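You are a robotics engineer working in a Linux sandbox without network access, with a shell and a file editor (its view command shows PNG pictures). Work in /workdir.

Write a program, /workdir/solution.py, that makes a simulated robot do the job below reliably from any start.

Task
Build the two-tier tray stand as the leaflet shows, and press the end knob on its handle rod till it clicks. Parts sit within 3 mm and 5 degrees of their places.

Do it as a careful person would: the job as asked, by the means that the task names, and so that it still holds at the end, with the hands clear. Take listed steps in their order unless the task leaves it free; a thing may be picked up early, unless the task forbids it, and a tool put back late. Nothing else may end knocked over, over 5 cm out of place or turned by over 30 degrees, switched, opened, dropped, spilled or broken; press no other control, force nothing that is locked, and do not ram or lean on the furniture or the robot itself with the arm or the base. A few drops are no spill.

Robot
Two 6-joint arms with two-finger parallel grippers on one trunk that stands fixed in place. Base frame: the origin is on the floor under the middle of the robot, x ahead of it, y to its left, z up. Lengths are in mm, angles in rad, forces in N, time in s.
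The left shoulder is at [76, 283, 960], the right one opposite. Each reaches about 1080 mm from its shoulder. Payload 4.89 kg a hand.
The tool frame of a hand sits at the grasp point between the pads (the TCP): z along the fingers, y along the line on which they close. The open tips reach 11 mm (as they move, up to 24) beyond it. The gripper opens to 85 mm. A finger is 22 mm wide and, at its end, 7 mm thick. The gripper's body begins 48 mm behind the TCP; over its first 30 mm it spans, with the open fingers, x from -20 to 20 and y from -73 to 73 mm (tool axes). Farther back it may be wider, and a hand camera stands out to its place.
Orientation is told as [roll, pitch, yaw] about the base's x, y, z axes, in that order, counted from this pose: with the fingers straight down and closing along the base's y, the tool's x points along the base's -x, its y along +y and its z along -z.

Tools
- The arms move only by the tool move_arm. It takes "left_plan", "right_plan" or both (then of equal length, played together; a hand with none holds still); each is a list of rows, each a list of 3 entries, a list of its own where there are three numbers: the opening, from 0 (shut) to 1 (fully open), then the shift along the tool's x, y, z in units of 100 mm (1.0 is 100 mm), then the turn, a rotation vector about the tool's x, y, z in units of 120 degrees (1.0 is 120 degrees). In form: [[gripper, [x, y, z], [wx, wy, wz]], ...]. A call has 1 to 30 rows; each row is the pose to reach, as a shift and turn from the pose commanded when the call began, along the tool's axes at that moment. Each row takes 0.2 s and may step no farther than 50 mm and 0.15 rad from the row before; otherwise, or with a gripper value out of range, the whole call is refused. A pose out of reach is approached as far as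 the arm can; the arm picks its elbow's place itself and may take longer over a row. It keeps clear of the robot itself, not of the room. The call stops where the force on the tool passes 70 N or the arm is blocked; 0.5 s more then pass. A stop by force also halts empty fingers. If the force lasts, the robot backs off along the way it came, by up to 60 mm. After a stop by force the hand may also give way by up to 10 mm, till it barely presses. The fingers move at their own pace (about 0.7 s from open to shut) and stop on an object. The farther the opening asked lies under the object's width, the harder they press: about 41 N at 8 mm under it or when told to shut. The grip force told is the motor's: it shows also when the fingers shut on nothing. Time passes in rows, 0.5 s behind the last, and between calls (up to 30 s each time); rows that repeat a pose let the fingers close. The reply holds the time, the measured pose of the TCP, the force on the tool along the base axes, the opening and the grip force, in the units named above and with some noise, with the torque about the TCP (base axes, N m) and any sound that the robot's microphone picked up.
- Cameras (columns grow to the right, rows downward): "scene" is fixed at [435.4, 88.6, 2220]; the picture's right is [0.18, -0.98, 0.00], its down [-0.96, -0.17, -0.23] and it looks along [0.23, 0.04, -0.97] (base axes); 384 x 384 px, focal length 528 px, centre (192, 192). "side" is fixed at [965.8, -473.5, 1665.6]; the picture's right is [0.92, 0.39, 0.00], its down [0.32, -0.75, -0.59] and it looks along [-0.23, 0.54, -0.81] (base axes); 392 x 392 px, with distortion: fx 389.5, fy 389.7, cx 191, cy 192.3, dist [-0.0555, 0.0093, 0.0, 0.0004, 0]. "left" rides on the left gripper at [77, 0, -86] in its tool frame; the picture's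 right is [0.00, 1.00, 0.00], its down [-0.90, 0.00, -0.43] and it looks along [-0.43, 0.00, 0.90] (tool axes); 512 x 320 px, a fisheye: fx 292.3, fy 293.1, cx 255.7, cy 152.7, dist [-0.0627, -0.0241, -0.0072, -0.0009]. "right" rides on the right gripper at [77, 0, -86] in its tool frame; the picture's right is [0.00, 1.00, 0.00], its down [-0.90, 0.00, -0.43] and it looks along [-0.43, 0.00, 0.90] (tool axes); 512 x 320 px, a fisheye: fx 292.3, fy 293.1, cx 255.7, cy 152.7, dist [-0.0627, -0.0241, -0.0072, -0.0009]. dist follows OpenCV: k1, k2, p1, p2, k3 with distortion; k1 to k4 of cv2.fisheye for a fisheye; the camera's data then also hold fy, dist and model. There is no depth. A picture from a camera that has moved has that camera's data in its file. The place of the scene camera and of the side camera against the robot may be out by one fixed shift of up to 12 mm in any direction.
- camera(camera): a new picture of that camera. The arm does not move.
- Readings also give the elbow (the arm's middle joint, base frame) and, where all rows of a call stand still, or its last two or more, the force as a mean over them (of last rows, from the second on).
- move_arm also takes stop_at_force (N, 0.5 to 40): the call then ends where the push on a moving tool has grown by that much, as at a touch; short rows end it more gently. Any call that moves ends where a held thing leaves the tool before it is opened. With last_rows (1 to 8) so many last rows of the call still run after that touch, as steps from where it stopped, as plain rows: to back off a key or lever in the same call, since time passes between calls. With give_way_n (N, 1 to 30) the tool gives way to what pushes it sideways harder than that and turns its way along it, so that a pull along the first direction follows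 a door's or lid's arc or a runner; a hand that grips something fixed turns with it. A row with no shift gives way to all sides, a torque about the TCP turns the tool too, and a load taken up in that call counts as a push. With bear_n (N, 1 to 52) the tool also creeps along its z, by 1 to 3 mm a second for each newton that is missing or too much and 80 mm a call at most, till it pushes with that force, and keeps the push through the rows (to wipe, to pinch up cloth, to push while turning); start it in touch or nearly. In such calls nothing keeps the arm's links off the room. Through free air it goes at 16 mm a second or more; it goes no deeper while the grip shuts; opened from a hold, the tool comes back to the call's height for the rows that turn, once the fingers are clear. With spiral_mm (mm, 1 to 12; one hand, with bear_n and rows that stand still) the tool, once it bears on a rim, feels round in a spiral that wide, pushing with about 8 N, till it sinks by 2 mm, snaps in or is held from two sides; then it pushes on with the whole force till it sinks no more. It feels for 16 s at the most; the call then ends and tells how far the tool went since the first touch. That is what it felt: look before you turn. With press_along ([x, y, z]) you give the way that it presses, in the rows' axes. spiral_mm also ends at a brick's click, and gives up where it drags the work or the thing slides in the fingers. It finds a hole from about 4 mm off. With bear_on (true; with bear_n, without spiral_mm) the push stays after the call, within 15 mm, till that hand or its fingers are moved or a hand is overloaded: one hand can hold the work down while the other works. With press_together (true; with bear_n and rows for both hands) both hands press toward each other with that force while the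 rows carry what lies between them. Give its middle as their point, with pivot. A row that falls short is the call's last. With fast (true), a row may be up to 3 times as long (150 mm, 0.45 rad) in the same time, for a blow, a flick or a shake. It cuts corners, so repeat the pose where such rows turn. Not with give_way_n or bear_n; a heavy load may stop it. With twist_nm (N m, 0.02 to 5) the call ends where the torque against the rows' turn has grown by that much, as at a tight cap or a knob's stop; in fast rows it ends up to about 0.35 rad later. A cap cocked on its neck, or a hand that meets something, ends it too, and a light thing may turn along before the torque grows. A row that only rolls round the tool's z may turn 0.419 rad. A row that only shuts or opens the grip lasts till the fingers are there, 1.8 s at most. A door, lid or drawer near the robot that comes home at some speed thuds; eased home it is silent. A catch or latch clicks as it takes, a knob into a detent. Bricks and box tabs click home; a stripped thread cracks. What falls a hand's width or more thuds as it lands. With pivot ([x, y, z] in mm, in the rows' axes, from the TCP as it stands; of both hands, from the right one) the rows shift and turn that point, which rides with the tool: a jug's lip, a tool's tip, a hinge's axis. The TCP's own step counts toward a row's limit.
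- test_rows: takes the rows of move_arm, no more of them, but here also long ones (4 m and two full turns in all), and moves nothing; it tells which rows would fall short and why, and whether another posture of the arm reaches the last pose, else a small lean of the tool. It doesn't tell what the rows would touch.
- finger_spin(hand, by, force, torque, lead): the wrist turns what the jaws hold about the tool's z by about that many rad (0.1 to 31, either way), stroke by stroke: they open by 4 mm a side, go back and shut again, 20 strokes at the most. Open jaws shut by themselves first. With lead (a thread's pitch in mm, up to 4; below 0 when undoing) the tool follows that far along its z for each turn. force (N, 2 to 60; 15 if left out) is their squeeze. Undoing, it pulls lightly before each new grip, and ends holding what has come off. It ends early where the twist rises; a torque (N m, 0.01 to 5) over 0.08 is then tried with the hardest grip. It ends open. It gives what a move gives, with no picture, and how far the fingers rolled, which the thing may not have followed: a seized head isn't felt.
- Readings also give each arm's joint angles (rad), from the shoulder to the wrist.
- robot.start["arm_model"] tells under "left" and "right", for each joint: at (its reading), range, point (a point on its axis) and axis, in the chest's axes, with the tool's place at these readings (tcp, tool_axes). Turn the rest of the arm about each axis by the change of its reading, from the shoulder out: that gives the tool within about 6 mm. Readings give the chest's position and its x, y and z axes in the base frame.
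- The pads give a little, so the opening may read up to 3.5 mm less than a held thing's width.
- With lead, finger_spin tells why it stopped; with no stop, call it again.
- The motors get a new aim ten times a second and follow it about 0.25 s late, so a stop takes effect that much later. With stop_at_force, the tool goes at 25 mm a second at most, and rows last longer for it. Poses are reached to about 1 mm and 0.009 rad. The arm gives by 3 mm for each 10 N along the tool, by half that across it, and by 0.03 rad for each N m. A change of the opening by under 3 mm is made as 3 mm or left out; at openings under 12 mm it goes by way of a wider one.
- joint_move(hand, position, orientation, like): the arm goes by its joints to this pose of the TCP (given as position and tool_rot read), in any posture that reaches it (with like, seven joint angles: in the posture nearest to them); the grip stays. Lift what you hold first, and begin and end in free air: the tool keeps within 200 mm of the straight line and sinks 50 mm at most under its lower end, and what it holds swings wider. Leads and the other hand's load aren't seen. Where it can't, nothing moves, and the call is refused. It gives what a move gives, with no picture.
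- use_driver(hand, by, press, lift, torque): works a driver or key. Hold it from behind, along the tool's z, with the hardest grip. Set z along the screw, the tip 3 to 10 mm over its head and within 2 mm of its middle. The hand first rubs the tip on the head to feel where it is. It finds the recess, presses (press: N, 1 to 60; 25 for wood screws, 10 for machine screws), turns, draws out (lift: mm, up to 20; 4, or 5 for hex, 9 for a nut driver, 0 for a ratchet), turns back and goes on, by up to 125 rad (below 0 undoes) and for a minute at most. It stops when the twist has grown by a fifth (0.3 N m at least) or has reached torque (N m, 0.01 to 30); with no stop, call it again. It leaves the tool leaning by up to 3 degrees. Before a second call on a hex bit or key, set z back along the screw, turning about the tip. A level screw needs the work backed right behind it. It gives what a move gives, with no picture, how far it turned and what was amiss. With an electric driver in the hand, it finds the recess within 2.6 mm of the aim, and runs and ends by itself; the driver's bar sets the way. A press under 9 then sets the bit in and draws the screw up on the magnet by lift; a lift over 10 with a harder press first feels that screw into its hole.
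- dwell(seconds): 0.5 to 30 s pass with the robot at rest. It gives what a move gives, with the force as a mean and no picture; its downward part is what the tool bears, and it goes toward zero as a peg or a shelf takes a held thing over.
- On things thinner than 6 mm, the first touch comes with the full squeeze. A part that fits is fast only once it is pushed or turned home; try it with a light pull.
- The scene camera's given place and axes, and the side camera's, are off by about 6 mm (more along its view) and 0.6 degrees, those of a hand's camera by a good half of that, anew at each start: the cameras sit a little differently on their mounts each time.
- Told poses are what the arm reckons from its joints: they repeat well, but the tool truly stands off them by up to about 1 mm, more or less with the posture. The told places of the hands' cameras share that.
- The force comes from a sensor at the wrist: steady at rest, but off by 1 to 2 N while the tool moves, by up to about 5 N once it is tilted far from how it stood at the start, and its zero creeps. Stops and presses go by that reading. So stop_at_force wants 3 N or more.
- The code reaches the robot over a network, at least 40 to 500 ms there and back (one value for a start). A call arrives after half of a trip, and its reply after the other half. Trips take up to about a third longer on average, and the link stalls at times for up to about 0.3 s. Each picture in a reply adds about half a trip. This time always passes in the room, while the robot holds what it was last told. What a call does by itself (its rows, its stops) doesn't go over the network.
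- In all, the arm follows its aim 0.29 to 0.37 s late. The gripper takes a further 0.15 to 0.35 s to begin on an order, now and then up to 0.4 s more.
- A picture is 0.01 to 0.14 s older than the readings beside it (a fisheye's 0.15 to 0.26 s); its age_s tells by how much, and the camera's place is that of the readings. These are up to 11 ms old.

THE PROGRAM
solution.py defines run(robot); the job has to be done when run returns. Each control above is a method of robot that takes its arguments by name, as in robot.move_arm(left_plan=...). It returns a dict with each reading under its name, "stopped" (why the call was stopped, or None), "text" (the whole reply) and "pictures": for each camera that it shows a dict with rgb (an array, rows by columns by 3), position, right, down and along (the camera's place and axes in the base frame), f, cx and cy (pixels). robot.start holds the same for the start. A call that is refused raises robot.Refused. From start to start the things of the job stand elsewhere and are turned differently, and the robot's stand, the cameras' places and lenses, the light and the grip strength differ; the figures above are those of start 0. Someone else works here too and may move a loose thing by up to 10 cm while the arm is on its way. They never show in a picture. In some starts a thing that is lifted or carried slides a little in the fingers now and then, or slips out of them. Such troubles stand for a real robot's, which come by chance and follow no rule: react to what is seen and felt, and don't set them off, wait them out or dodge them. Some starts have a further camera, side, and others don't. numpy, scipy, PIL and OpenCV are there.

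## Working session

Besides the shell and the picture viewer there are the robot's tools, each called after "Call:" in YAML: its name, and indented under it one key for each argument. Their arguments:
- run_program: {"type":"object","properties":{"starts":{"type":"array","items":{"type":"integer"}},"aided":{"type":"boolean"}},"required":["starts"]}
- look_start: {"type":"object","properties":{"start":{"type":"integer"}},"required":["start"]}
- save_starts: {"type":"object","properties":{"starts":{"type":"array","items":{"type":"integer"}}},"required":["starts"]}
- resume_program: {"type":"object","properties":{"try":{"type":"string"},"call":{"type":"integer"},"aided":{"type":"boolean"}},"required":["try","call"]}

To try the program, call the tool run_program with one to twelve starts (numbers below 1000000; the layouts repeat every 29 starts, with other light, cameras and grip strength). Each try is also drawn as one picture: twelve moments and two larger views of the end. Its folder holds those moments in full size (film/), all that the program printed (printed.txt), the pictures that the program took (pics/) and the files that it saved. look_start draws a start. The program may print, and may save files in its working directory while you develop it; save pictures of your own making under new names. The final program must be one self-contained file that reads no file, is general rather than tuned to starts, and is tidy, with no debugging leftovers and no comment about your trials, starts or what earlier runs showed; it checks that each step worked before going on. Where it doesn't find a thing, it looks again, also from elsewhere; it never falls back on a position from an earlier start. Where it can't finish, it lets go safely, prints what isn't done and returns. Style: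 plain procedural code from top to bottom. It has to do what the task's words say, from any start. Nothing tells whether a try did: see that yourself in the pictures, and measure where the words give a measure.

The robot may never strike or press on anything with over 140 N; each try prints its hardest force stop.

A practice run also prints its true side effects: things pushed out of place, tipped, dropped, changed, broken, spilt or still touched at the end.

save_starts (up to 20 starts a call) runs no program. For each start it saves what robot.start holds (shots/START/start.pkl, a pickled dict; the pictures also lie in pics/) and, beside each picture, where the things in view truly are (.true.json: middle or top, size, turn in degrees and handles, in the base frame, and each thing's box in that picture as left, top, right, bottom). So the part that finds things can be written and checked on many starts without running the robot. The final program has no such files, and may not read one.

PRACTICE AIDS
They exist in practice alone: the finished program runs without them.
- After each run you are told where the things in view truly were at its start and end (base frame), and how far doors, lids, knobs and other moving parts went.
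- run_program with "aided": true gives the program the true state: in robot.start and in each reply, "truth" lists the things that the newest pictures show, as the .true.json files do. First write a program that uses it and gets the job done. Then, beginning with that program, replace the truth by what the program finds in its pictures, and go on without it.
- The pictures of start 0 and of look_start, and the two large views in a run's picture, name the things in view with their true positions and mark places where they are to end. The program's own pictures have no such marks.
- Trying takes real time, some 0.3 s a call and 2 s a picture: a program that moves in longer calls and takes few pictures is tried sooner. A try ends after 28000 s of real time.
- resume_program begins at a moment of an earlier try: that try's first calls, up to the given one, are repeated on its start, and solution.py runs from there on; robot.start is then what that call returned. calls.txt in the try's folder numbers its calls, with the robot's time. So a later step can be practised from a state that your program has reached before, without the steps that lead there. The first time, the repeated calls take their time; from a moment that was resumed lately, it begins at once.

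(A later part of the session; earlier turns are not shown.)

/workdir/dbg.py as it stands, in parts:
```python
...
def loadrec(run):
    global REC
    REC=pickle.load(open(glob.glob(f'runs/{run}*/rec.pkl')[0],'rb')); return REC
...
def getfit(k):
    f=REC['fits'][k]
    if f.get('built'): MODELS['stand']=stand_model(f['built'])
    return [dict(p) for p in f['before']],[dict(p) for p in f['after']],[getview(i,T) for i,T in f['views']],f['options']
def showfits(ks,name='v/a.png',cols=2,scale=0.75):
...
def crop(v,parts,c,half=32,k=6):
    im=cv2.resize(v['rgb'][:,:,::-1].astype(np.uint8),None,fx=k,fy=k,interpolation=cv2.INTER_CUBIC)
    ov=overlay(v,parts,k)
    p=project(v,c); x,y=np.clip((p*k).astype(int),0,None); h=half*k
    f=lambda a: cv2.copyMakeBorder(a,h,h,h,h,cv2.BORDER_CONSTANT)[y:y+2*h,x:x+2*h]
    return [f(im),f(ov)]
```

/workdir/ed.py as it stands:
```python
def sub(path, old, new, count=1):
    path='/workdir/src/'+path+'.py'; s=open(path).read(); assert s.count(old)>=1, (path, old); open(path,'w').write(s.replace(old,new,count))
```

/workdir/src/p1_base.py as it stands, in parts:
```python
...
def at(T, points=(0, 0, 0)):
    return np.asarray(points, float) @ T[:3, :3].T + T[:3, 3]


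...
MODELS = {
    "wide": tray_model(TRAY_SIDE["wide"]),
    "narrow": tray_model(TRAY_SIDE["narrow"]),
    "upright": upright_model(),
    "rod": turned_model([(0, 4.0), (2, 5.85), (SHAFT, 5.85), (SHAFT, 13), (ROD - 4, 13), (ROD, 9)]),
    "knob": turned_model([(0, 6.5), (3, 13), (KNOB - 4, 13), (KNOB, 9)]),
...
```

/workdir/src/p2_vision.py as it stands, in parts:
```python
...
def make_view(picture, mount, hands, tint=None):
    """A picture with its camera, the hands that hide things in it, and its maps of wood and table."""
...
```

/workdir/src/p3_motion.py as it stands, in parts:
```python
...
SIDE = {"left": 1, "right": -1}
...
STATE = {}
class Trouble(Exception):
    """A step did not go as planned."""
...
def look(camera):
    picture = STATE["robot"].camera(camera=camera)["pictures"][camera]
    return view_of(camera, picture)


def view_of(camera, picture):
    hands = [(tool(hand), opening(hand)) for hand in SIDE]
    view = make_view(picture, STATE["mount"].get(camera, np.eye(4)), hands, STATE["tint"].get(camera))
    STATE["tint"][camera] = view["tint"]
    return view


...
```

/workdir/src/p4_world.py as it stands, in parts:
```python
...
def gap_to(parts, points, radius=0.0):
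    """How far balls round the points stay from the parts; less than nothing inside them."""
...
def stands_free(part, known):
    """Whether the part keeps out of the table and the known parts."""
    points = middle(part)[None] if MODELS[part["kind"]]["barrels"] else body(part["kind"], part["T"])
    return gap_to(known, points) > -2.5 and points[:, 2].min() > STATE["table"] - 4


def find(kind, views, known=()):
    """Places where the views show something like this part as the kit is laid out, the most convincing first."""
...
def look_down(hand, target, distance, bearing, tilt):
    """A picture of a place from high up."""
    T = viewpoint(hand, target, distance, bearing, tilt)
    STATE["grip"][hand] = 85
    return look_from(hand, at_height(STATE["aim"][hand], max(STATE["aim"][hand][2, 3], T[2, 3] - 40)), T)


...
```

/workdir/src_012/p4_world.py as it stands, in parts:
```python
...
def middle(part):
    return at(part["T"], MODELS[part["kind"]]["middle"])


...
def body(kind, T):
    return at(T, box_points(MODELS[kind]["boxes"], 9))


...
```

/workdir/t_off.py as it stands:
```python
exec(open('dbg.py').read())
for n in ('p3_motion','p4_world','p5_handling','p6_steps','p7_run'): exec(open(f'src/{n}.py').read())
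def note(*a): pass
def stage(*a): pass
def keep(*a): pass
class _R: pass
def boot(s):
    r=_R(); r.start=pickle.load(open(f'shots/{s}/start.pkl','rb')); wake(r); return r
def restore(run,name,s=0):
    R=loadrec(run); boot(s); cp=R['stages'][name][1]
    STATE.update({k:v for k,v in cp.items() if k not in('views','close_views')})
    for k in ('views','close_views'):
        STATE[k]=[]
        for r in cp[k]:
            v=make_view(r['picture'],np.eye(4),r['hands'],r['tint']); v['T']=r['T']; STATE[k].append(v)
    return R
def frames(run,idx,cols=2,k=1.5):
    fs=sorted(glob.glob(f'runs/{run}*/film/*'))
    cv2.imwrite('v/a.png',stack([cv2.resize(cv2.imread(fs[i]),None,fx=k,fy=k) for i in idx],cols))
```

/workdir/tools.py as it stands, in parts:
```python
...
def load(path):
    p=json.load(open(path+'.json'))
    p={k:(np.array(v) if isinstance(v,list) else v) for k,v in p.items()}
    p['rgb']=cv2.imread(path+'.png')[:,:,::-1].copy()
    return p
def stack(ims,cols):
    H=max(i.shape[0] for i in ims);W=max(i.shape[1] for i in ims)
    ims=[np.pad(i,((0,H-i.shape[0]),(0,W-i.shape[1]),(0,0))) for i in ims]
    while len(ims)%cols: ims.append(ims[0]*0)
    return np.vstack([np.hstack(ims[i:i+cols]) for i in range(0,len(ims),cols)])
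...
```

```bash
cd /workdir && head -60 runs/014_start23/log.txt; echo; head -40 runs/014_start18/log.txt; cat dbg.py
```

```text
0/f-1 wall 763.00
0/f-1 === stage bearings t 0.00
8/f0   candidate wide [909.7, 437.42, 758.56] 0.64 0.61 970.99
8/f1   candidate wide [918.76, 77.96, 758.4] 0.59 0.96 772.30
8/f2   candidate wide [900.76, -217.91, 762.11] 0.51 0.27 432.34
8/f3   candidate wide [965.33, 403.44, 760.21] 0.43 0.31 855.12
10/f4 calib left 0.98 [918.18, 78.28, 740.9] [0.0036, -0.0033, 0.0359]
12/f5 calib left 0.96 [918.15, 77.89, 741.14] [-0.0006, -0.0042, 0.0357]
14/f6 calib left 0.94 [918.37, 77.79, 740.95] [-0.0026, 0.0001, 0.0326]
16/f7 calib left 0.98 [918.49, 76.75, 741.36] [-0.0019, -0.0007, 0.0348]
16/f7 mount left [-0.66, 0.29, 0.95] [0.0033, 0.0002, 0.0015] 0.98 [918.25, 77.31, 740.15] [0.0, -0.0, 0.0336]
23/f8   candidate wide [916.19, 76.85, 759.26] 0.63 0.93 745.71
23/f9   candidate wide [905.36, 427.37, 768.09] 0.50 0.52 261.44
23/f10   candidate wide [898.93, -186.04, 762.75] 0.47 0.11 912.83
23/f11   candidate wide [880.99, 26.06, 757.51] 0.41 0.16 814.77
26/f12 calib right 0.75 [919.44, 73.14, 741.67] [0.0023, -0.0057, 0.0259]
28/f13 calib right 0.82 [918.03, 74.57, 739.14] [-0.0014, -0.0046, 0.0284]
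30/f14 calib right 0.75 [920.75, 82.31, 733.72] [0.0004, -0.0263, 0.0268]
32/f15 calib right 0.74 [916.3, 80.28, 741.91] [0.0026, 0.0009, 0.0311]
32/f15 mount right [-1.38, 3.24, 2.04] [-0.0021, 0.0035, -0.0019] 0.75 [919.58, 77.72, 741.14] [0.0, -0.0, 0.0315]
32/f15 TROUBLE wide the pictures of the wide tray do not agree 
32/f15 === stage trouble wide 0 t 62.50
36/f15 === stage bearings t 70.50
42/f16   candidate wide [909.26, 436.68, 757.66] 0.64 0.61 966.79
42/f17   candidate wide [917.83, 76.96, 757.34] 0.61 0.95 770.86
42/f18   candidate wide [903.1, -212.34, 763.04] 0.52 0.29 437.31
42/f19   candidate wide [959.36, 405.6, 759.14] 0.43 0.32 854.01
44/f20 calib left 0.98 [918.55, 77.79, 740.11] [0.0019, -0.0012, 0.0338]
46/f21 calib left 0.98 [918.5, 77.53, 740.12] [-0.0005, -0.001, 0.0348]
48/f22 calib left 0.94 [917.98, 77.48, 739.8] [0.0012, 0.0001, 0.0324]
50/f23 calib left 0.98 [918.32, 76.97, 740.1] [0.0006, -0.0014, 0.0345]
50/f23 mount left [-0.02, -0.32, 0.29] [0.0001, 0.0002, -0.0006] 0.98 [918.31, 77.43, 739.65] [0.0, -0.0, 0.0344]
57/f24   candidate wide [915.91, 77.18, 758.86] 0.64 0.92 746.45
57/f25   candidate wide [899.73, 423.58, 768.19] 0.50 0.36 266.54
57/f26   candidate wide [900.95, -186.61, 761.63] 0.47 0.11 910.87
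57/f27   candidate wide [880.49, 35.35, 757.09] 0.41 0.28 848.53
60/f28 calib right 0.71 [919.61, 73.43, 741.97] [-0.0005, -0.0076, 0.026]
62/f29 calib right 0.81 [918.02, 74.3, 739.18] [-0.0019, -0.004, 0.0289]
64/f30 calib right 0.82 [915.5, 78.39, 739.43] [0.0025, 0.0013, 0.029]
66/f31 calib right 0.77 [918.96, 78.28, 734.98] [-0.0014, -0.0589, 0.0312]
66/f31 mount right [-1.03, 3.16, 2.2] [-0.0024, 0.0031, -0.0011] 0.77 [919.57, 77.84, 741.04] [0.0, -0.0, 0.0309]
66/f31 TROUBLE wide the pictures of the wide tray do not agree 
66/f31 === stage trouble wide 1 t 128.30
70/f31 === stage bearings t 136.40
76/f32   candidate wide [908.99, 436.99, 757.53] 0.64 0.62 972.45
76/f33   candidate wide [917.66, 77.46, 757.34] 0.61 0.95 774.64
76/f34   candidate wide [900.68, -212.59, 764.32] 0.52 0.23 433.87
76/f35   candidate wide [964.47, 402.57, 759.42] 0.43 0.31 859.03
78/f36 calib left 0.98 [918.48, 77.33, 740.03] [0.0013, -0.0009, 0.0346]
80/f37 calib left 0.96 [918.55, 77.4, 739.69] [-0.0003, -0.0009, 0.0353]
82/f38 calib left 0.94 [917.85, 77.49, 739.42] [0.0009, 0.0003, 0.0326]
84/f39 calib left 0.98 [918.48, 77.36, 739.72] [0.0022, -0.0016, 0.0352]
84/f39 mount left [-0.08, 0.13, 0.04] [-0.0001, 0.0009, -0.0008] 0.97 [918.43, 77.44, 739.82] [0.0, -0.0, 0.0354]
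91/f40   candidate wide [916.11, 77.14, 759.11] 0.63 0.92 742.13
91/f41   candidate wide [900.61, 425.12, 768.35] 0.51 0.39 269.24
91/f42   candidate wide [901.92, -185.87, 767.88] 0.47 0.15 896.46
91/f43   candidate wide [884.51, 31.82, 752.15] 0.41 0.22 846.59
94/f44 calib right 0.72 [919.59, 73.12, 741.86] [0.0013, -0.0058, 0.0267]
96/f45 calib right 0.81 [918.04, 74.52, 738.91] [-0.0016, -0.0041, 0.0288]
98/f46 calib right 0.75 [920.97, 82.33, 733.49] [0.0001, -0.0269, 0.0258]

0/f-1 wall 706.00
0/f-1 === stage bearings t 0.00
8/f0   candidate wide [840.77, 435.5, 755.6] 0.65 0.50 1010.12
8/f1   candidate wide [874.3, 30.22, 753.8] 0.58 0.95 820.13
8/f2   candidate wide [867.46, -370.05, 763.13] 0.51 0.34 140.55
8/f3   candidate wide [875.08, 384.21, 757.44] 0.42 0.25 1005.03
9/f4   candidate wide [906.63, -341.48, 760.21] 0.57 0.18 196.59
9/f5   candidate wide [908.82, 39.92, 758.89] 0.47 0.96 140.10
11/f6 calib left 0.75 [884.94, 31.18, 722.63] [-0.0, -0.0, 2.96]
13/f7 calib left 0.97 [877.23, 30.4, 735.87] [0.01, -0.0, 2.96]
15/f8 calib left 0.93 [878.74, 31.48, 735.67] [0.0, -0.01, 2.96]
17/f9 calib left 0.77 [891.31, 51.63, 722.09] [0.0, -0.0, 2.96]
17/f9 mount left [7.07, 8.19, -19.11] [-0.0118, -0.0125, -0.0139] 0.64 [881.6, 38.02, 748.96] [-0.0, 0.0, -0.17]
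17/f9 TROUBLE wide the pictures of the wide tray do not agree 
17/f9 === stage trouble wide 0 t 29.60
21/f9 === stage bearings t 38.00
27/f10   candidate wide [840.56, 435.44, 755.28] 0.65 0.50 1009.38
27/f11   candidate wide [874.12, 30.15, 753.51] 0.59 0.95 819.91
27/f12   candidate wide [865.31, -368.5, 763.89] 0.51 0.32 140.32
27/f13   candidate wide [879.08, 377.94, 757.14] 0.42 0.24 998.19
28/f14   candidate wide [906.61, -341.5, 760.22] 0.57 0.18 196.59
28/f15   candidate wide [912.82, 41.82, 758.4] 0.47 0.96 136.76
30/f16 calib left 0.78 [884.17, 31.11, 723.06] [-0.01, 0.02, 2.95]
32/f17 calib left 0.61 [897.37, 39.52, 721.1] [0.02, -0.01, 2.97]
32/f17 TROUBLE wide the wide tray is not where it was seen 
32/f17 === stage trouble wide 1 t 56.60
36/f17 === stage bearings t 64.90
42/f18   candidate wide [840.69, 435.43, 755.44] 0.65 0.51 1007.99
42/f19   candidate wide [874.35, 30.03, 753.61] 0.59 0.95 818.62
42/f20   candidate wide [866.75, -368.43, 764.28] 0.49 0.32 138.70
42/f21   candidate wide [878.96, 378.42, 757.22] 0.42 0.24 997.09
43/f22   candidate wide [906.62, -341.48, 760.21] 0.57 0.18 196.59
43/f23   candidate wide [908.85, 39.88, 758.87] 0.47 0.96 140.31
45/f24 calib left 0.74 [885.04, 31.46, 722.28] [-0.0, 0.0, 2.96]
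47/f25 calib left 0.78 [882.16, 35.65, 730.9] [-0.04, 0.01, 2.96]
49/f26 calib left 0.92 [878.78, 31.7, 735.82] [0.0, -0.01, 2.96]
51/f27 calib left 0.73 [887.19, 35.16, 725.8] [0.06, -0.0, 2.96]
51/f27 mount left [-0.06, 2.11, -10.77] [-0.0064, 0.0025, -0.0154] 0.65 [881.19, 33.49, 738.12] [-0.0, -0.0, -0.16]
51/f27 TROUBLE wide the pictures of the wide tray do not agree 
51/f27 === stage trouble wide 2 t 90.20
import pickle, json, time, sys, glob
from tools import stack, load
exec(open('src/p1_base.py').read()+open('src/p2_vision.py').read())
np.set_printoptions(suppress=True,precision=3,linewidth=160)
def overlay(view, parts, k=2, crop=None):
    im=cv2.resize(view['rgb'][:,:,::-1].astype(np.uint8),None,fx=k,fy=k,interpolation=cv2.INTER_CUBIC)
    for e in match_edges(view,parts,1.5):
        for p,n,o,s,t in zip(e['pixels'],e['normal'],e['offset'],e['strength'],e['trust']):
            c=(0,160,0) if abs(o)<0.5 and s>0.3 else (255,120,0) if abs(o)<1.1 and s>0.3 else (0,0,255) if s>0.3 else (255,0,255)
            q=np.round(((p+0.5)*k-0.5)*16).astype(int)
            cv2.circle(im,tuple(q),16 if t>0.1 else 6,c,-1,shift=4)
    return im
def loadrec(run):
    global REC
    REC=pickle.load(open(glob.glob(f'runs/{run}*/rec.pkl')[0],'rb')); return REC
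def getview(i,T=None):
    r=REC['views'][i]; v=make_view(r['picture'],np.eye(4),r['hands'],r['tint']); v['T']=r['T'] if T is None else T; return v
def getfit(k):
    f=REC['fits'][k]
    if f.get('built'): MODELS['stand']=stand_model(f['built'])
    return [dict(p) for p in f['before']],[dict(p) for p in f['after']],[getview(i,T) for i,T in f['views']],f['options']
def showfits(ks,name='v/a.png',cols=2,scale=0.75):
    ims=[]
    for k in ks:
        b,a,vs,o=getfit(k)
        for v in vs:
            w=dict(v); sc=o.get('screens',[])
            tight=[dict(p,guess=p['T'],sigma=np.r_[[1e-3]*3,[1e-6]*3]) for p in a]
            w['T']=v['T']@refine(tight,[v],slack=(1e-3,1e-6),mount_slack=(0.7,0.003),screens=sc)
            im=overlay(w,a); cv2.putText(im,f'f{k}',(5,25),0,0.8,(0,0,255),2); ims.append(im)
    cv2.imwrite(name,cv2.resize(stack(ims,cols),None,fx=scale,fy=scale,interpolation=cv2.INTER_AREA))
def corrected(v,parts,screens=()):
    w=dict(v); tight=[dict(p,guess=p['T'],sigma=np.r_[[1e-3]*3,[1e-6]*3]) for p in parts]
    w['T']=v['T']@refine(tight,[v],slack=(1e-3,1e-6),mount_slack=(0.7,0.003),screens=screens); return w
def crop(v,parts,c,half=32,k=6):
    im=cv2.resize(v['rgb'][:,:,::-1].astype(np.uint8),None,fx=k,fy=k,interpolation=cv2.INTER_CUBIC)
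    ov=overlay(v,parts,k)
    p=project(v,c); x,y=np.clip((p*k).astype(int),0,None); h=half*k
    f=lambda a: cv2.copyMakeBorder(a,h,h,h,h,cv2.BORDER_CONSTANT)[y:y+2*h,x:x+2*h]
    return [f(im),f(ov)]
```

```bash
cd /workdir && rm -f v/a.png && python3 -c "
exec(open('/workdir/t_off.py').read())
loadrec('014_start23'); showfits([12,13,14,15],'v/a.png',2,2)
"; ls v/a.png
```

```text
v/a.png
```

View /workdir/v/a.png

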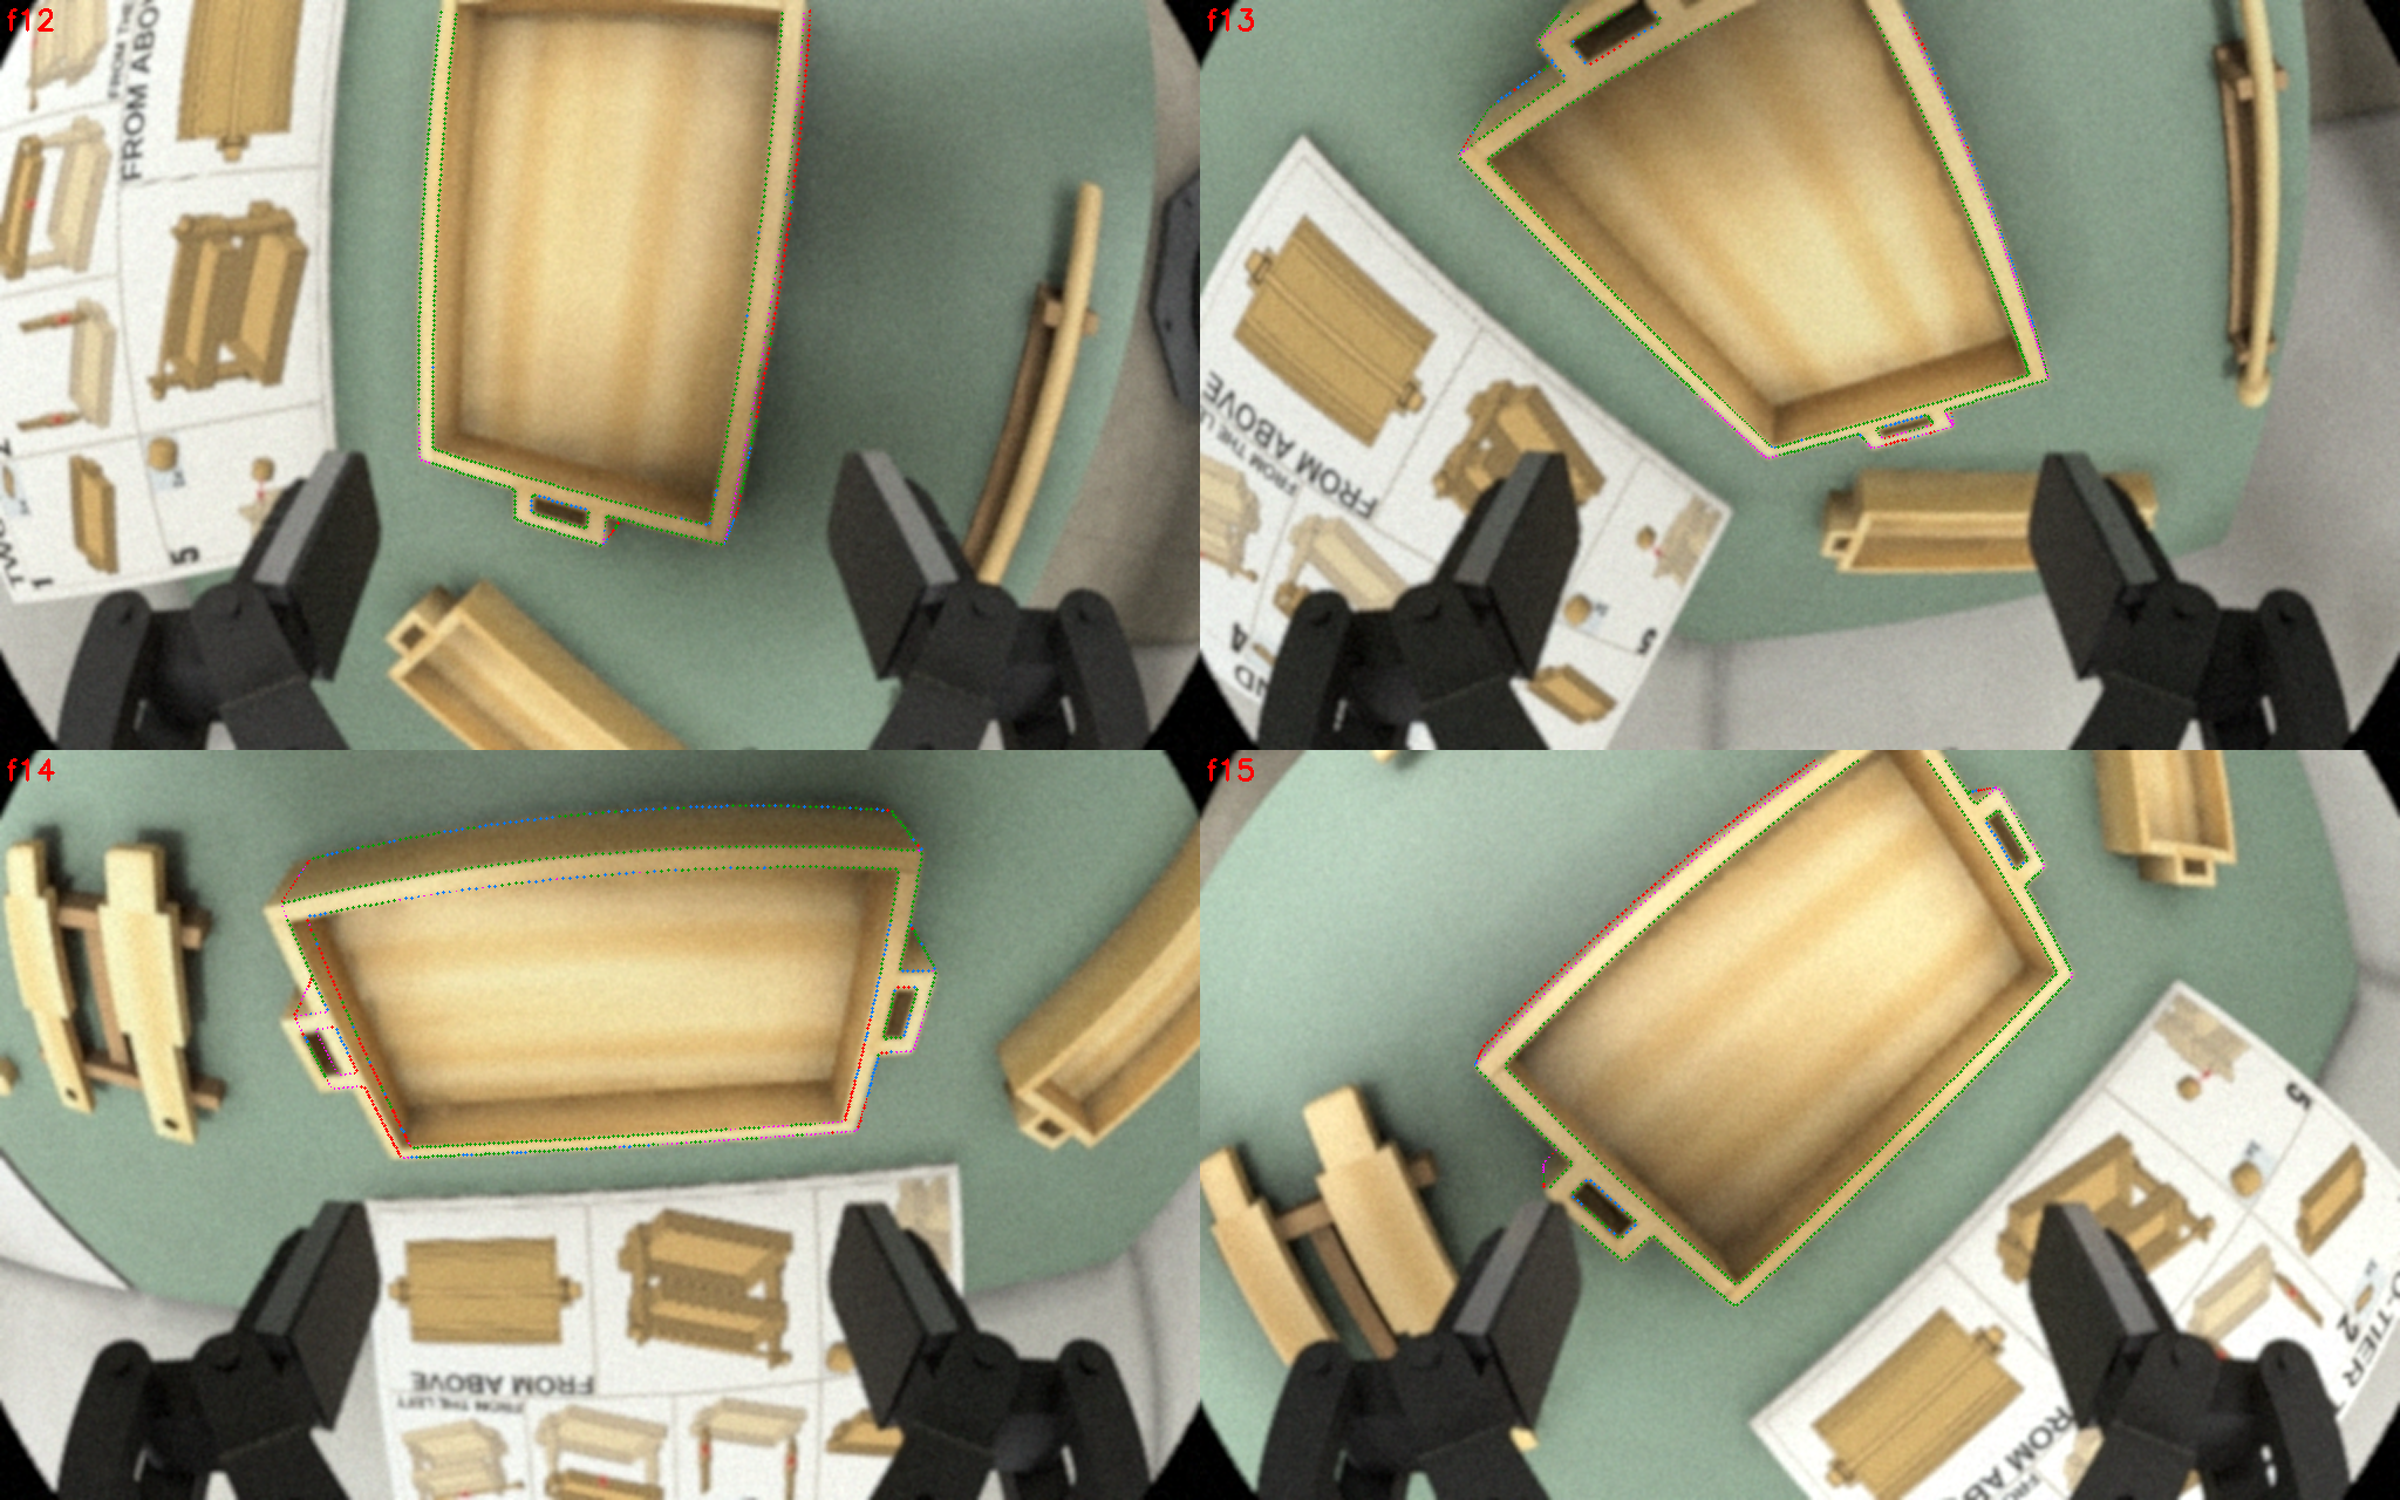

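```bash
cd /workdir && rm -f v/a.png && cat > t1.py <<'E'
exec(open('/workdir/t_off.py').read())
R=loadrec('014_start23')
for k in (4,12,13,14,15):
    b,a,vs,o=getfit(k); print(k,{kk:v for kk,v in vs[0]['lens'].items() if kk in('f','fy','cx','cy','dist','age_s')}, vs[0]['tint'])
ims=[]
for k in (12,15):
    b,a,vs,o=getfit(k)
    ims+=crop(vs[0],a,at(a[0]['T'],(-85,-100,36)),40,7)
    ims+=crop(vs[0],a,at(a[0]['T'],(85,-100,36)),40,7)
cv2.imwrite('v/a.png',stack(ims,4))
i=R['fits'][12]['views'][0][0]
print([t for t in R['views'][i]['truth'] if 'wide' in str(t)])
E
python3 t1.py
```

```text
4 {'f': 292.3, 'cx': 255.7, 'cy': 152.7, 'fy': 293.1, 'dist': array([-0.063, -0.024, -0.007, -0.001]), 'age_s': 0.255} [-0.08   0.079]
12 {'f': 292.3, 'cx': 255.7, 'cy': 152.7, 'fy': 293.1, 'dist': array([-0.063, -0.024, -0.007, -0.001]), 'age_s': 0.18} [-0.017 -0.005]
13 {'f': 292.3, 'cx': 255.7, 'cy': 152.7, 'fy': 293.1, 'dist': array([-0.063, -0.024, -0.007, -0.001]), 'age_s': 0.179} [-0.017 -0.005]
14 {'f': 292.3, 'cx': 255.7, 'cy': 152.7, 'fy': 293.1, 'dist': array([-0.063, -0.024, -0.007, -0.001]), 'age_s': 0.176} [-0.017 -0.005]
15 {'f': 292.3, 'cx': 255.7, 'cy': 152.7, 'fy': 293.1, 'dist': array([-0.063, -0.024, -0.007, -0.001]), 'age_s': 0.181} [-0.017 -0.005]
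[{'name': 'wide pine tray', 'centre': [918.0, 77.0, 758.0], 'size': [287.0, 170.0, 36.0], 'yaw': -88.0, 'tilt': 0, 'foot_top_z': [740.0, 776.0]}]
```

View /workdir/v/a.png

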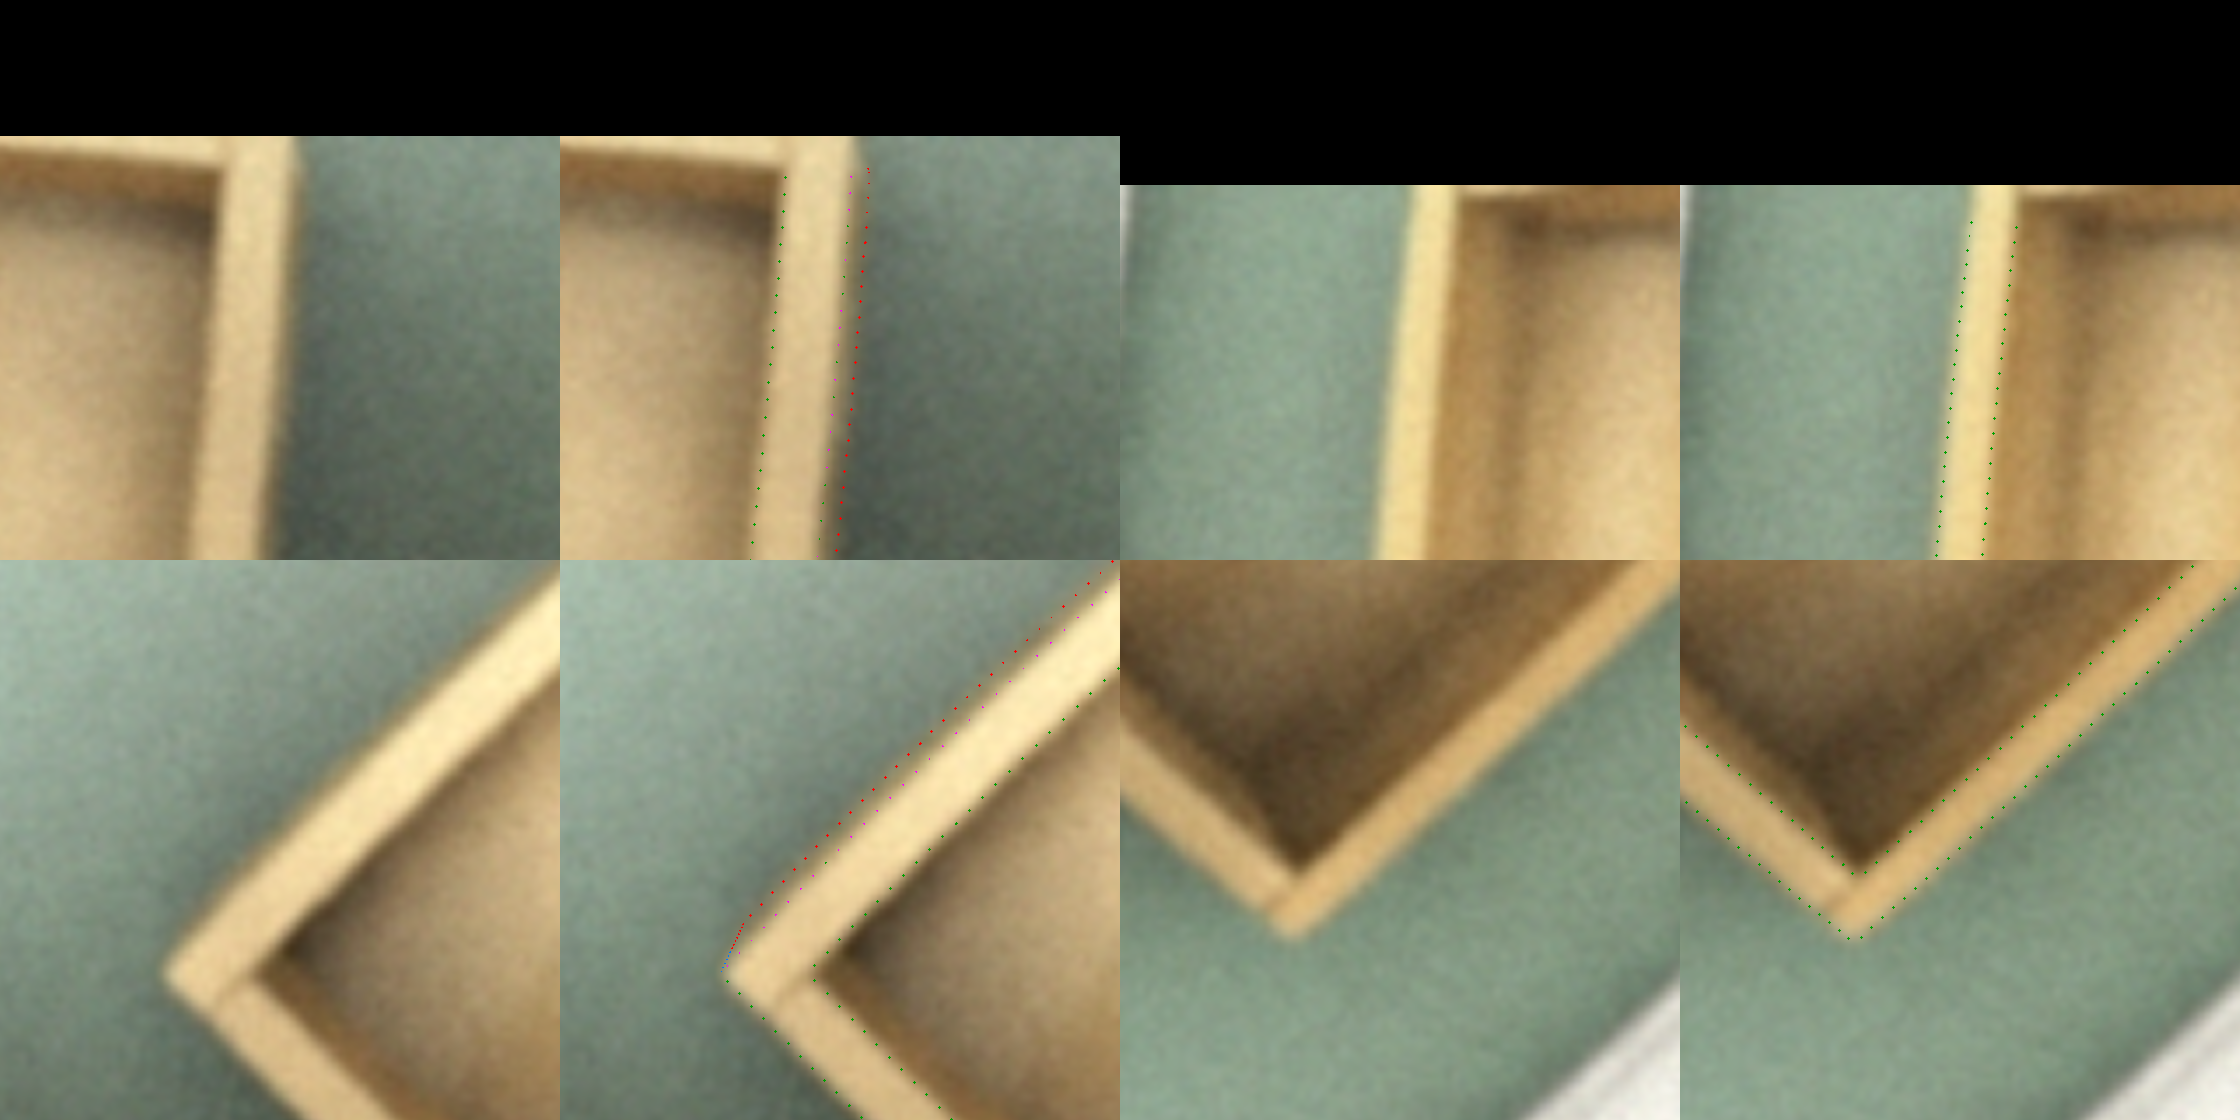

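```bash
cd /workdir && rm -f v/a.png && cat > t1.py <<'E'
exec(open('/workdir/t_off.py').read())
for d in sorted(glob.glob('runs/01[1-4]_start*')):
    R=pickle.load(open(d+'/rec.pkl','rb'))
    out=[]
    for cam in ('left','right'):
        vs=[r for r in R['views'] if r['camera']==cam][:6]
        ts=[make_view(r['picture'],np.eye(4),r['hands'])['tint'] for r in vs]
        out.append(' '.join('%5.2f,%5.2f'%tuple(t) for t in ts[:5]))
    print(d[5:],' | '.join(out))
R=loadrec('014_start23')
cv2.imwrite('v/a.png',stack([r['picture']['rgb'][:,:,::-1] for r in R['views'][:2]],2))
E
python3 t1.py
```

```text
011_start1 -0.08, 0.13 -0.08, 0.12 -0.08, 0.12 -0.08, 0.12 -0.08, 0.12 | -0.07, 0.15 -0.07, 0.15 -0.07, 0.16 -0.07, 0.16 -0.06, 0.17
011_start2 -0.14, 0.03 -0.14, 0.03 -0.14, 0.03 -0.14, 0.03 -0.14, 0.03 | -0.12, 0.06 -0.12, 0.07 -0.12, 0.07 -0.12, 0.07 -0.12, 0.08
011_start3 -0.17,-0.02 -0.17,-0.02 -0.17,-0.02 -0.17,-0.02 -0.17,-0.02 | -0.17,-0.03 -0.18,-0.03 -0.18,-0.02 -0.17,-0.02 -0.17,-0.02
011_start4 -0.11, 0.07 -0.11, 0.06 -0.11, 0.07 -0.11, 0.06 -0.11, 0.07 | -0.14, 0.02 -0.14, 0.02 -0.14, 0.03 -0.14, 0.03 -0.14, 0.04
011_start5 -0.14, 0.01 -0.14, 0.00 -0.14, 0.01 -0.13, 0.00 -0.13, 0.00 | -0.14, 0.00 -0.14, 0.01 -0.15, 0.01 -0.14, 0.01 -0.14, 0.01
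011_start6 -0.13, 0.06 -0.13, 0.05 -0.13, 0.06 -0.13, 0.06 -0.13, 0.06 | -0.16, 0.04 -0.15, 0.05 -0.15, 0.05 -0.15, 0.05 -0.14, 0.06
012_start1 -0.08, 0.13 -0.08, 0.12 -0.08, 0.12 -0.08, 0.12 -0.08, 0.12 | -0.07, 0.15 -0.07, 0.15 -0.07, 0.16 -0.07, 0.16 -0.06, 0.17
012_start11 -0.13, 0.04 -0.13, 0.04 -0.14, 0.05 -0.13, 0.04 -0.13, 0.04 | -0.12, 0.04 -0.13, 0.05 -0.13, 0.05 -0.12, 0.05 -0.13, 0.05
012_start12 -0.11, 0.06 -0.11, 0.06 -0.11, 0.06 -0.11, 0.06 -0.11, 0.06 | -0.15,-0.02 -0.16,-0.02 -0.16,-0.02 -0.16,-0.02 -0.16,-0.01
012_start13 -0.06, 0.18 -0.06, 0.18 -0.06, 0.18 -0.05, 0.18 -0.05, 0.18 | -0.14, 0.05 -0.14, 0.05 -0.14, 0.05 -0.14, 0.05 -0.14, 0.06
012_start14 -0.17,-0.07 -0.17,-0.07 -0.17,-0.06 -0.17,-0.06 -0.17,-0.07 | -0.13,-0.01 -0.14,-0.00 -0.14,-0.00 -0.14,-0.00 -0.13, 0.01
012_start15 -0.20,-0.08 -0.20,-0.08 -0.20,-0.08 -0.19,-0.08 -0.20,-0.08 | -0.22,-0.12 -0.22,-0.13 -0.22,-0.12 -0.22,-0.12 -0.21,-0.11
012_start16 -0.09, 0.09 -0.10, 0.09 -0.09, 0.09 -0.08, 0.09 -0.08, 0.09 | -0.14,-0.01 -0.14,-0.00 -0.15,-0.00 -0.14,-0.00 -0.13, 0.01
012_start17 -0.10, 0.05 -0.10, 0.05 -0.10, 0.05 -0.10, 0.05 -0.10, 0.05 | -0.09, 0.07 -0.09, 0.08 -0.09, 0.09 -0.09, 0.08 -0.08, 0.09
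012_start18 -0.13,-0.01 -0.14,-0.02 -0.14,-0.02 -0.14,-0.02 -0.13,-0.02 | -0.11, 0.03 -0.11, 0.03 -0.11, 0.03 -0.11, 0.03 -0.11, 0.04
012_start7 -0.14, 0.01 -0.14, 0.00 -0.14, 0.00 -0.13, 0.00 -0.14, 0.00 | -0.17,-0.02 -0.17,-0.01 -0.17,-0.01 -0.17,-0.01 -0.16,-0.00
012_start8 -0.11, 0.03 -0.11, 0.02 -0.11, 0.03 -0.11, 0.03 -0.11, 0.02 | -0.12, 0.02 -0.13, 0.02 -0.14, 0.02 -0.13, 0.02 -0.12, 0.03
012_start9 -0.13, 0.02 -0.13, 0.01 -0.14, 0.01 -0.13, 0.02 -0.13, 0.01 | -0.11, 0.02 -0.11, 0.03 -0.12, 0.03 -0.11, 0.03 -0.10, 0.04
013_start12 -0.11, 0.06 -0.11, 0.06 -0.11, 0.06 -0.11, 0.06 -0.11, 0.06 | -0.15,-0.02 -0.16,-0.02 -0.16,-0.02 -0.15,-0.02 -0.16,-0.01
013_start21 -0.13, 0.02 -0.13, 0.02 -0.13, 0.02 -0.13, 0.02 -0.13, 0.02 |  0.01, 0.26  0.01, 0.26  0.01, 0.27  0.01, 0.27  0.01, 0.27
014_start1 -0.08, 0.13 -0.08, 0.12 -0.08, 0.12 -0.08, 0.12 -0.08, 0.12 | -0.07, 0.15 -0.07, 0.15 -0.07, 0.16 -0.07, 0.16 -0.06, 0.17
014_start18 -0.13,-0.01 -0.14,-0.02 -0.14,-0.02 -0.14,-0.02 -0.13,-0.02 | -0.11, 0.03
014_start19 -0.13,-0.01 -0.13,-0.02 -0.13,-0.01 -0.13,-0.02 -0.13,-0.02 | -0.16,-0.04 -0.16,-0.04 -0.16,-0.04 -0.16,-0.04 -0.15,-0.03
014_start2 -0.14, 0.03 -0.14, 0.03 -0.14, 0.03 -0.14, 0.03 -0.14, 0.03 | -0.12, 0.06 -0.12, 0.07 -0.12, 0.07 -0.12, 0.07 -0.12, 0.08
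014_start20 -0.12, 0.07 -0.12, 0.07 -0.12, 0.07 -0.12, 0.07 -0.12, 0.07 | -0.12, 0.07 -0.12, 0.07 -0.12, 0.07 -0.12, 0.07 -0.11, 0.08
014_start22 -0.12, 0.03 -0.12, 0.03 -0.13, 0.03 -0.12, 0.03 -0.12, 0.03 | -0.11, 0.01 -0.11, 0.02 -0.11, 0.02 -0.11, 0.02 -0.10, 0.03
014_start23 -0.08, 0.08 -0.08, 0.07 -0.08, 0.08 -0.08, 0.08 -0.08, 0.08 | -0.02,-0.01 -0.14,-0.01 -0.15,-0.01 -0.14,-0.01 -0.13, 0.01
014_start24 -0.11, 0.04 -0.11, 0.04 -0.11, 0.04 -0.11, 0.04 -0.11, 0.04 | -0.13, 0.03 -0.13, 0.04 -0.13, 0.04 -0.13, 0.04 -0.12, 0.05
014_start25 -0.10, 0.13 -0.09, 0.12 -0.09, 0.13 -0.09, 0.13 -0.09, 0.13 |  0.09, 0.21 -0.05, 0.20 -0.05, 0.20 -0.05, 0.20 -0.05, 0.20
014_start26 -0.10, 0.08 -0.10, 0.07 -0.11, 0.08 -0.10, 0.08 -0.11, 0.07 | -0.11, 0.07
014_start27 -0.10, 0.07 -0.11, 0.06 -0.11, 0.07 -0.10, 0.07 -0.10, 0.06 | -0.10, 0.06 -0.10, 0.06 -0.10, 0.07 -0.10, 0.06 -0.10, 0.07
014_start28 -0.12,-0.00 -0.12,-0.01 -0.13,-0.01 -0.12,-0.01 -0.12,-0.01 | -0.15,-0.04 -0.15,-0.03 -0.15,-0.03 -0.15,-0.03 -0.15,-0.03
```

View /workdir/v/a.png

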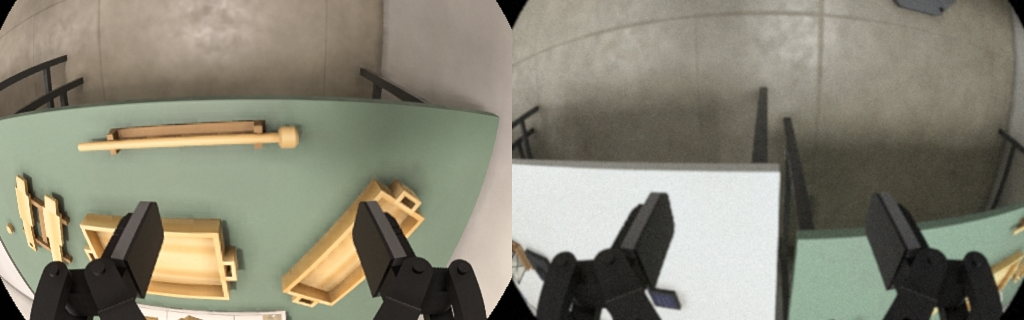

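```bash
cd /workdir && cat > t1.py <<'E'
from ed import sub
sub('p4_world','''def stands_free(part, known):
    """Whether the part keeps out of the table and the known parts."""
    points = middle(part)[None] if MODELS[part["kind"]]["barrels"] else body(part["kind"], part["T"])
    return gap_to(known, points) > -2.5 and points[:, 2].min() > STATE["table"] - 4
''','''def stands_free(part, known, sunk=4):
    """Whether the part keeps out of the table and the known parts."""
    points = middle(part)[None] if MODELS[part["kind"]]["barrels"] else body(part["kind"], part["T"])
    return gap_to(known, points) > -2.5 and points[:, 2].min() > STATE["table"] - sunk
''')
sub('p4_world','''        if stands_free(part, known):
            found.append''','''        if stands_free(part, known, 15):
            found.append''')
sub('p4_world','spots = ((720, 390, 0.1), (870, 270, 0.25), (720, 120, 0.1))','spots = ((720, 120, 0.1), (870, 270, 0.25), (720, 390, 0.1))')
sub('p4_world','''def calibrate(hand, tray):''','''def sight_wide_tray(hand, views):
    """The wide tray in the hand's views, or else in new ones of the places where the scene camera shows the like."""
    trays = list(filter(convincing, find("wide", views)))
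    if not trays:
        for lead in find("wide", [look("scene")])[:2]:
            trays += filter(convincing, find("wide", [look_down(hand, middle(lead), 440, 0.0, 0.15)]))
    if not trays:
        raise Trouble("the wide tray is not to be seen")
    return max(trays, key=lambda tray: tray["score"])


def calibrate(hand, tray):''')
sub('p4_world','''        trays = list(filter(convincing, find("wide", own))) or find("wide", [look("scene")])
        if not trays:
            raise Trouble("the wide tray is not to be seen")
        tray, close, mount = calibrate(hand, trays[0])
''','''        tray, close, mount = calibrate(hand, sight_wide_tray(hand, own))
''')
sub('p4_world','least_squares(misfit, np.zeros(10)).x','least_squares(misfit, np.zeros(10), loss="soft_l1").x')
sub('p4_world','if tray["score"] < 0.8:','if tray["score"] < 0.75:')
sub('p7_run','''    views = {hand: view_of(hand, robot.start["pictures"][hand]) for hand in SIDE}
''','''    views = {hand: make_view(robot.start["pictures"][hand], np.eye(4), []) for hand in SIDE}
''')
E
python3 t1.py; grep -n "def find_wall" -A8 src/p4_world.py; grep -E "TROUBLE|MOVED|BLOCKED|located|seated|clicked|stage" runs/014_start19/log.txt | head -60
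```

```text
252:def find_wall(views):
253-    """The wall stands just beyond the table's left edge."""
254-    green = sum(top_map(view, view["table"], STATE["table"])[0] > 0.5 for view in views) > 0
255-    green = cv2.morphologyEx(green.astype(np.uint8), cv2.MORPH_OPEN, np.ones((7, 7), np.uint8))
256-    _, labels, sizes, _ = cv2.connectedComponentsWithStats(green)
257-    table = labels == 1 + sizes[1:, cv2.CC_STAT_AREA].argmax()
258-    return np.percentile([GRID[0, row, 1].max() for row in table if row.any()], 60) + WALL_GAP
259-
260-
0/f-1 === stage bearings t 0.00
33/f30 === stage wide t 73.40
33/f30 located wide [826.59, 164.7, 760.01] [-0.0, -0.0, 1.0] [0.98, -0.19, -0.0] 0.97
33/f30 located wide [826.59, 164.7, 760.01] [-0.0, -0.0, 1.0] [0.98, -0.19, -0.0] 0.97
48/f34 === stage fetch left upright t 123.40
48/f34 located upright [844.1, -192.69, 762.31] [1.0, 0.02, 0.0] [-0.02, 1.0, 0.0] 0.84
73/f40 === stage insert left upright t 170.60
95/f47 seated left upright [0.53, 0.83, 0.37] [0.0014, 0.0015, -0.0004]
95/f47 === stage fetch right upright t 201.20
95/f47 located upright [842.77, -102.03, 761.17] [1.0, 0.02, 0.0] [-0.02, 1.0, 0.0] 0.81
120/f53 === stage insert right upright t 250.10
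140/f60 seated right upright [0.37, -0.11, 0.73] [-0.0024, -0.0011, 0.0]
140/f60 === stage fetch narrow t 278.60
140/f60 located narrow [792.28, 500.59, 757.74] [-0.0, -0.0, 1.0] [0.29, 0.96, 0.01] 0.95
152/f64 === stage insert narrow t 311.40
174/f71 seated narrow [0.34, -0.46, 1.32] [-0.0003, -0.0136, -0.0025]
174/f71 === stage fetch rod t 352.30
174/f71 located rod [658.84, 172.92, 758.61] [-0.11, 0.99, -0.0] [0.0, -0.0, -1.0] 0.91
188/f77 === stage insert rod t 381.70
193/f83 TROUBLE rod the part is far off its way 
193/f83 === stage trouble rod 0 t 389.00
205/f86 === stage fetch rod t 416.70
207/f96 TROUBLE rod the rod is not in the left hand as it should be 
207/f96 === stage trouble rod 1 t 419.70
224/f109 TROUBLE rod the rod is not in the left hand as it should be 
224/f109 === stage trouble rod 2 t 459.90
232/f112 === stage fetch rod t 478.50
234/f122 TROUBLE rod the rod is not in the left hand as it should be 
234/f122 === stage trouble rod 3 t 483.90
251/f135 TROUBLE rod the rod is not in the left hand as it should be 
251/f135 === stage trouble rod 4 t 524.60
259/f138 === stage fetch rod t 544.60
262/f140 === stage insert rod t 552.10
294/f146 === stage second hole t 606.50
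327/f154 seated rod [-0.57, 0.28, 1.45] [-0.0035, 0.0023, -0.0006]
327/f154 === stage fetch knob t 650.90
334/f159 located knob [668.45, -34.24, 754.02] [-0.02, -0.02, 1.0] [-0.87, -0.49, -0.03] 0.80
339/f161 MOVED?
347/f167 located knob [627.98, -92.97, 753.15] [-0.02, 0.01, 1.0] [0.2, 0.98, -0.0] 0.82
363/f171 === stage press knob t 750.20
376/f173 clicked True
382/f175 seated knob [-1.64, 0.29, -0.66] [0.001, -0.0011, 0.001]
384/f175 === stage end t 791.00
```

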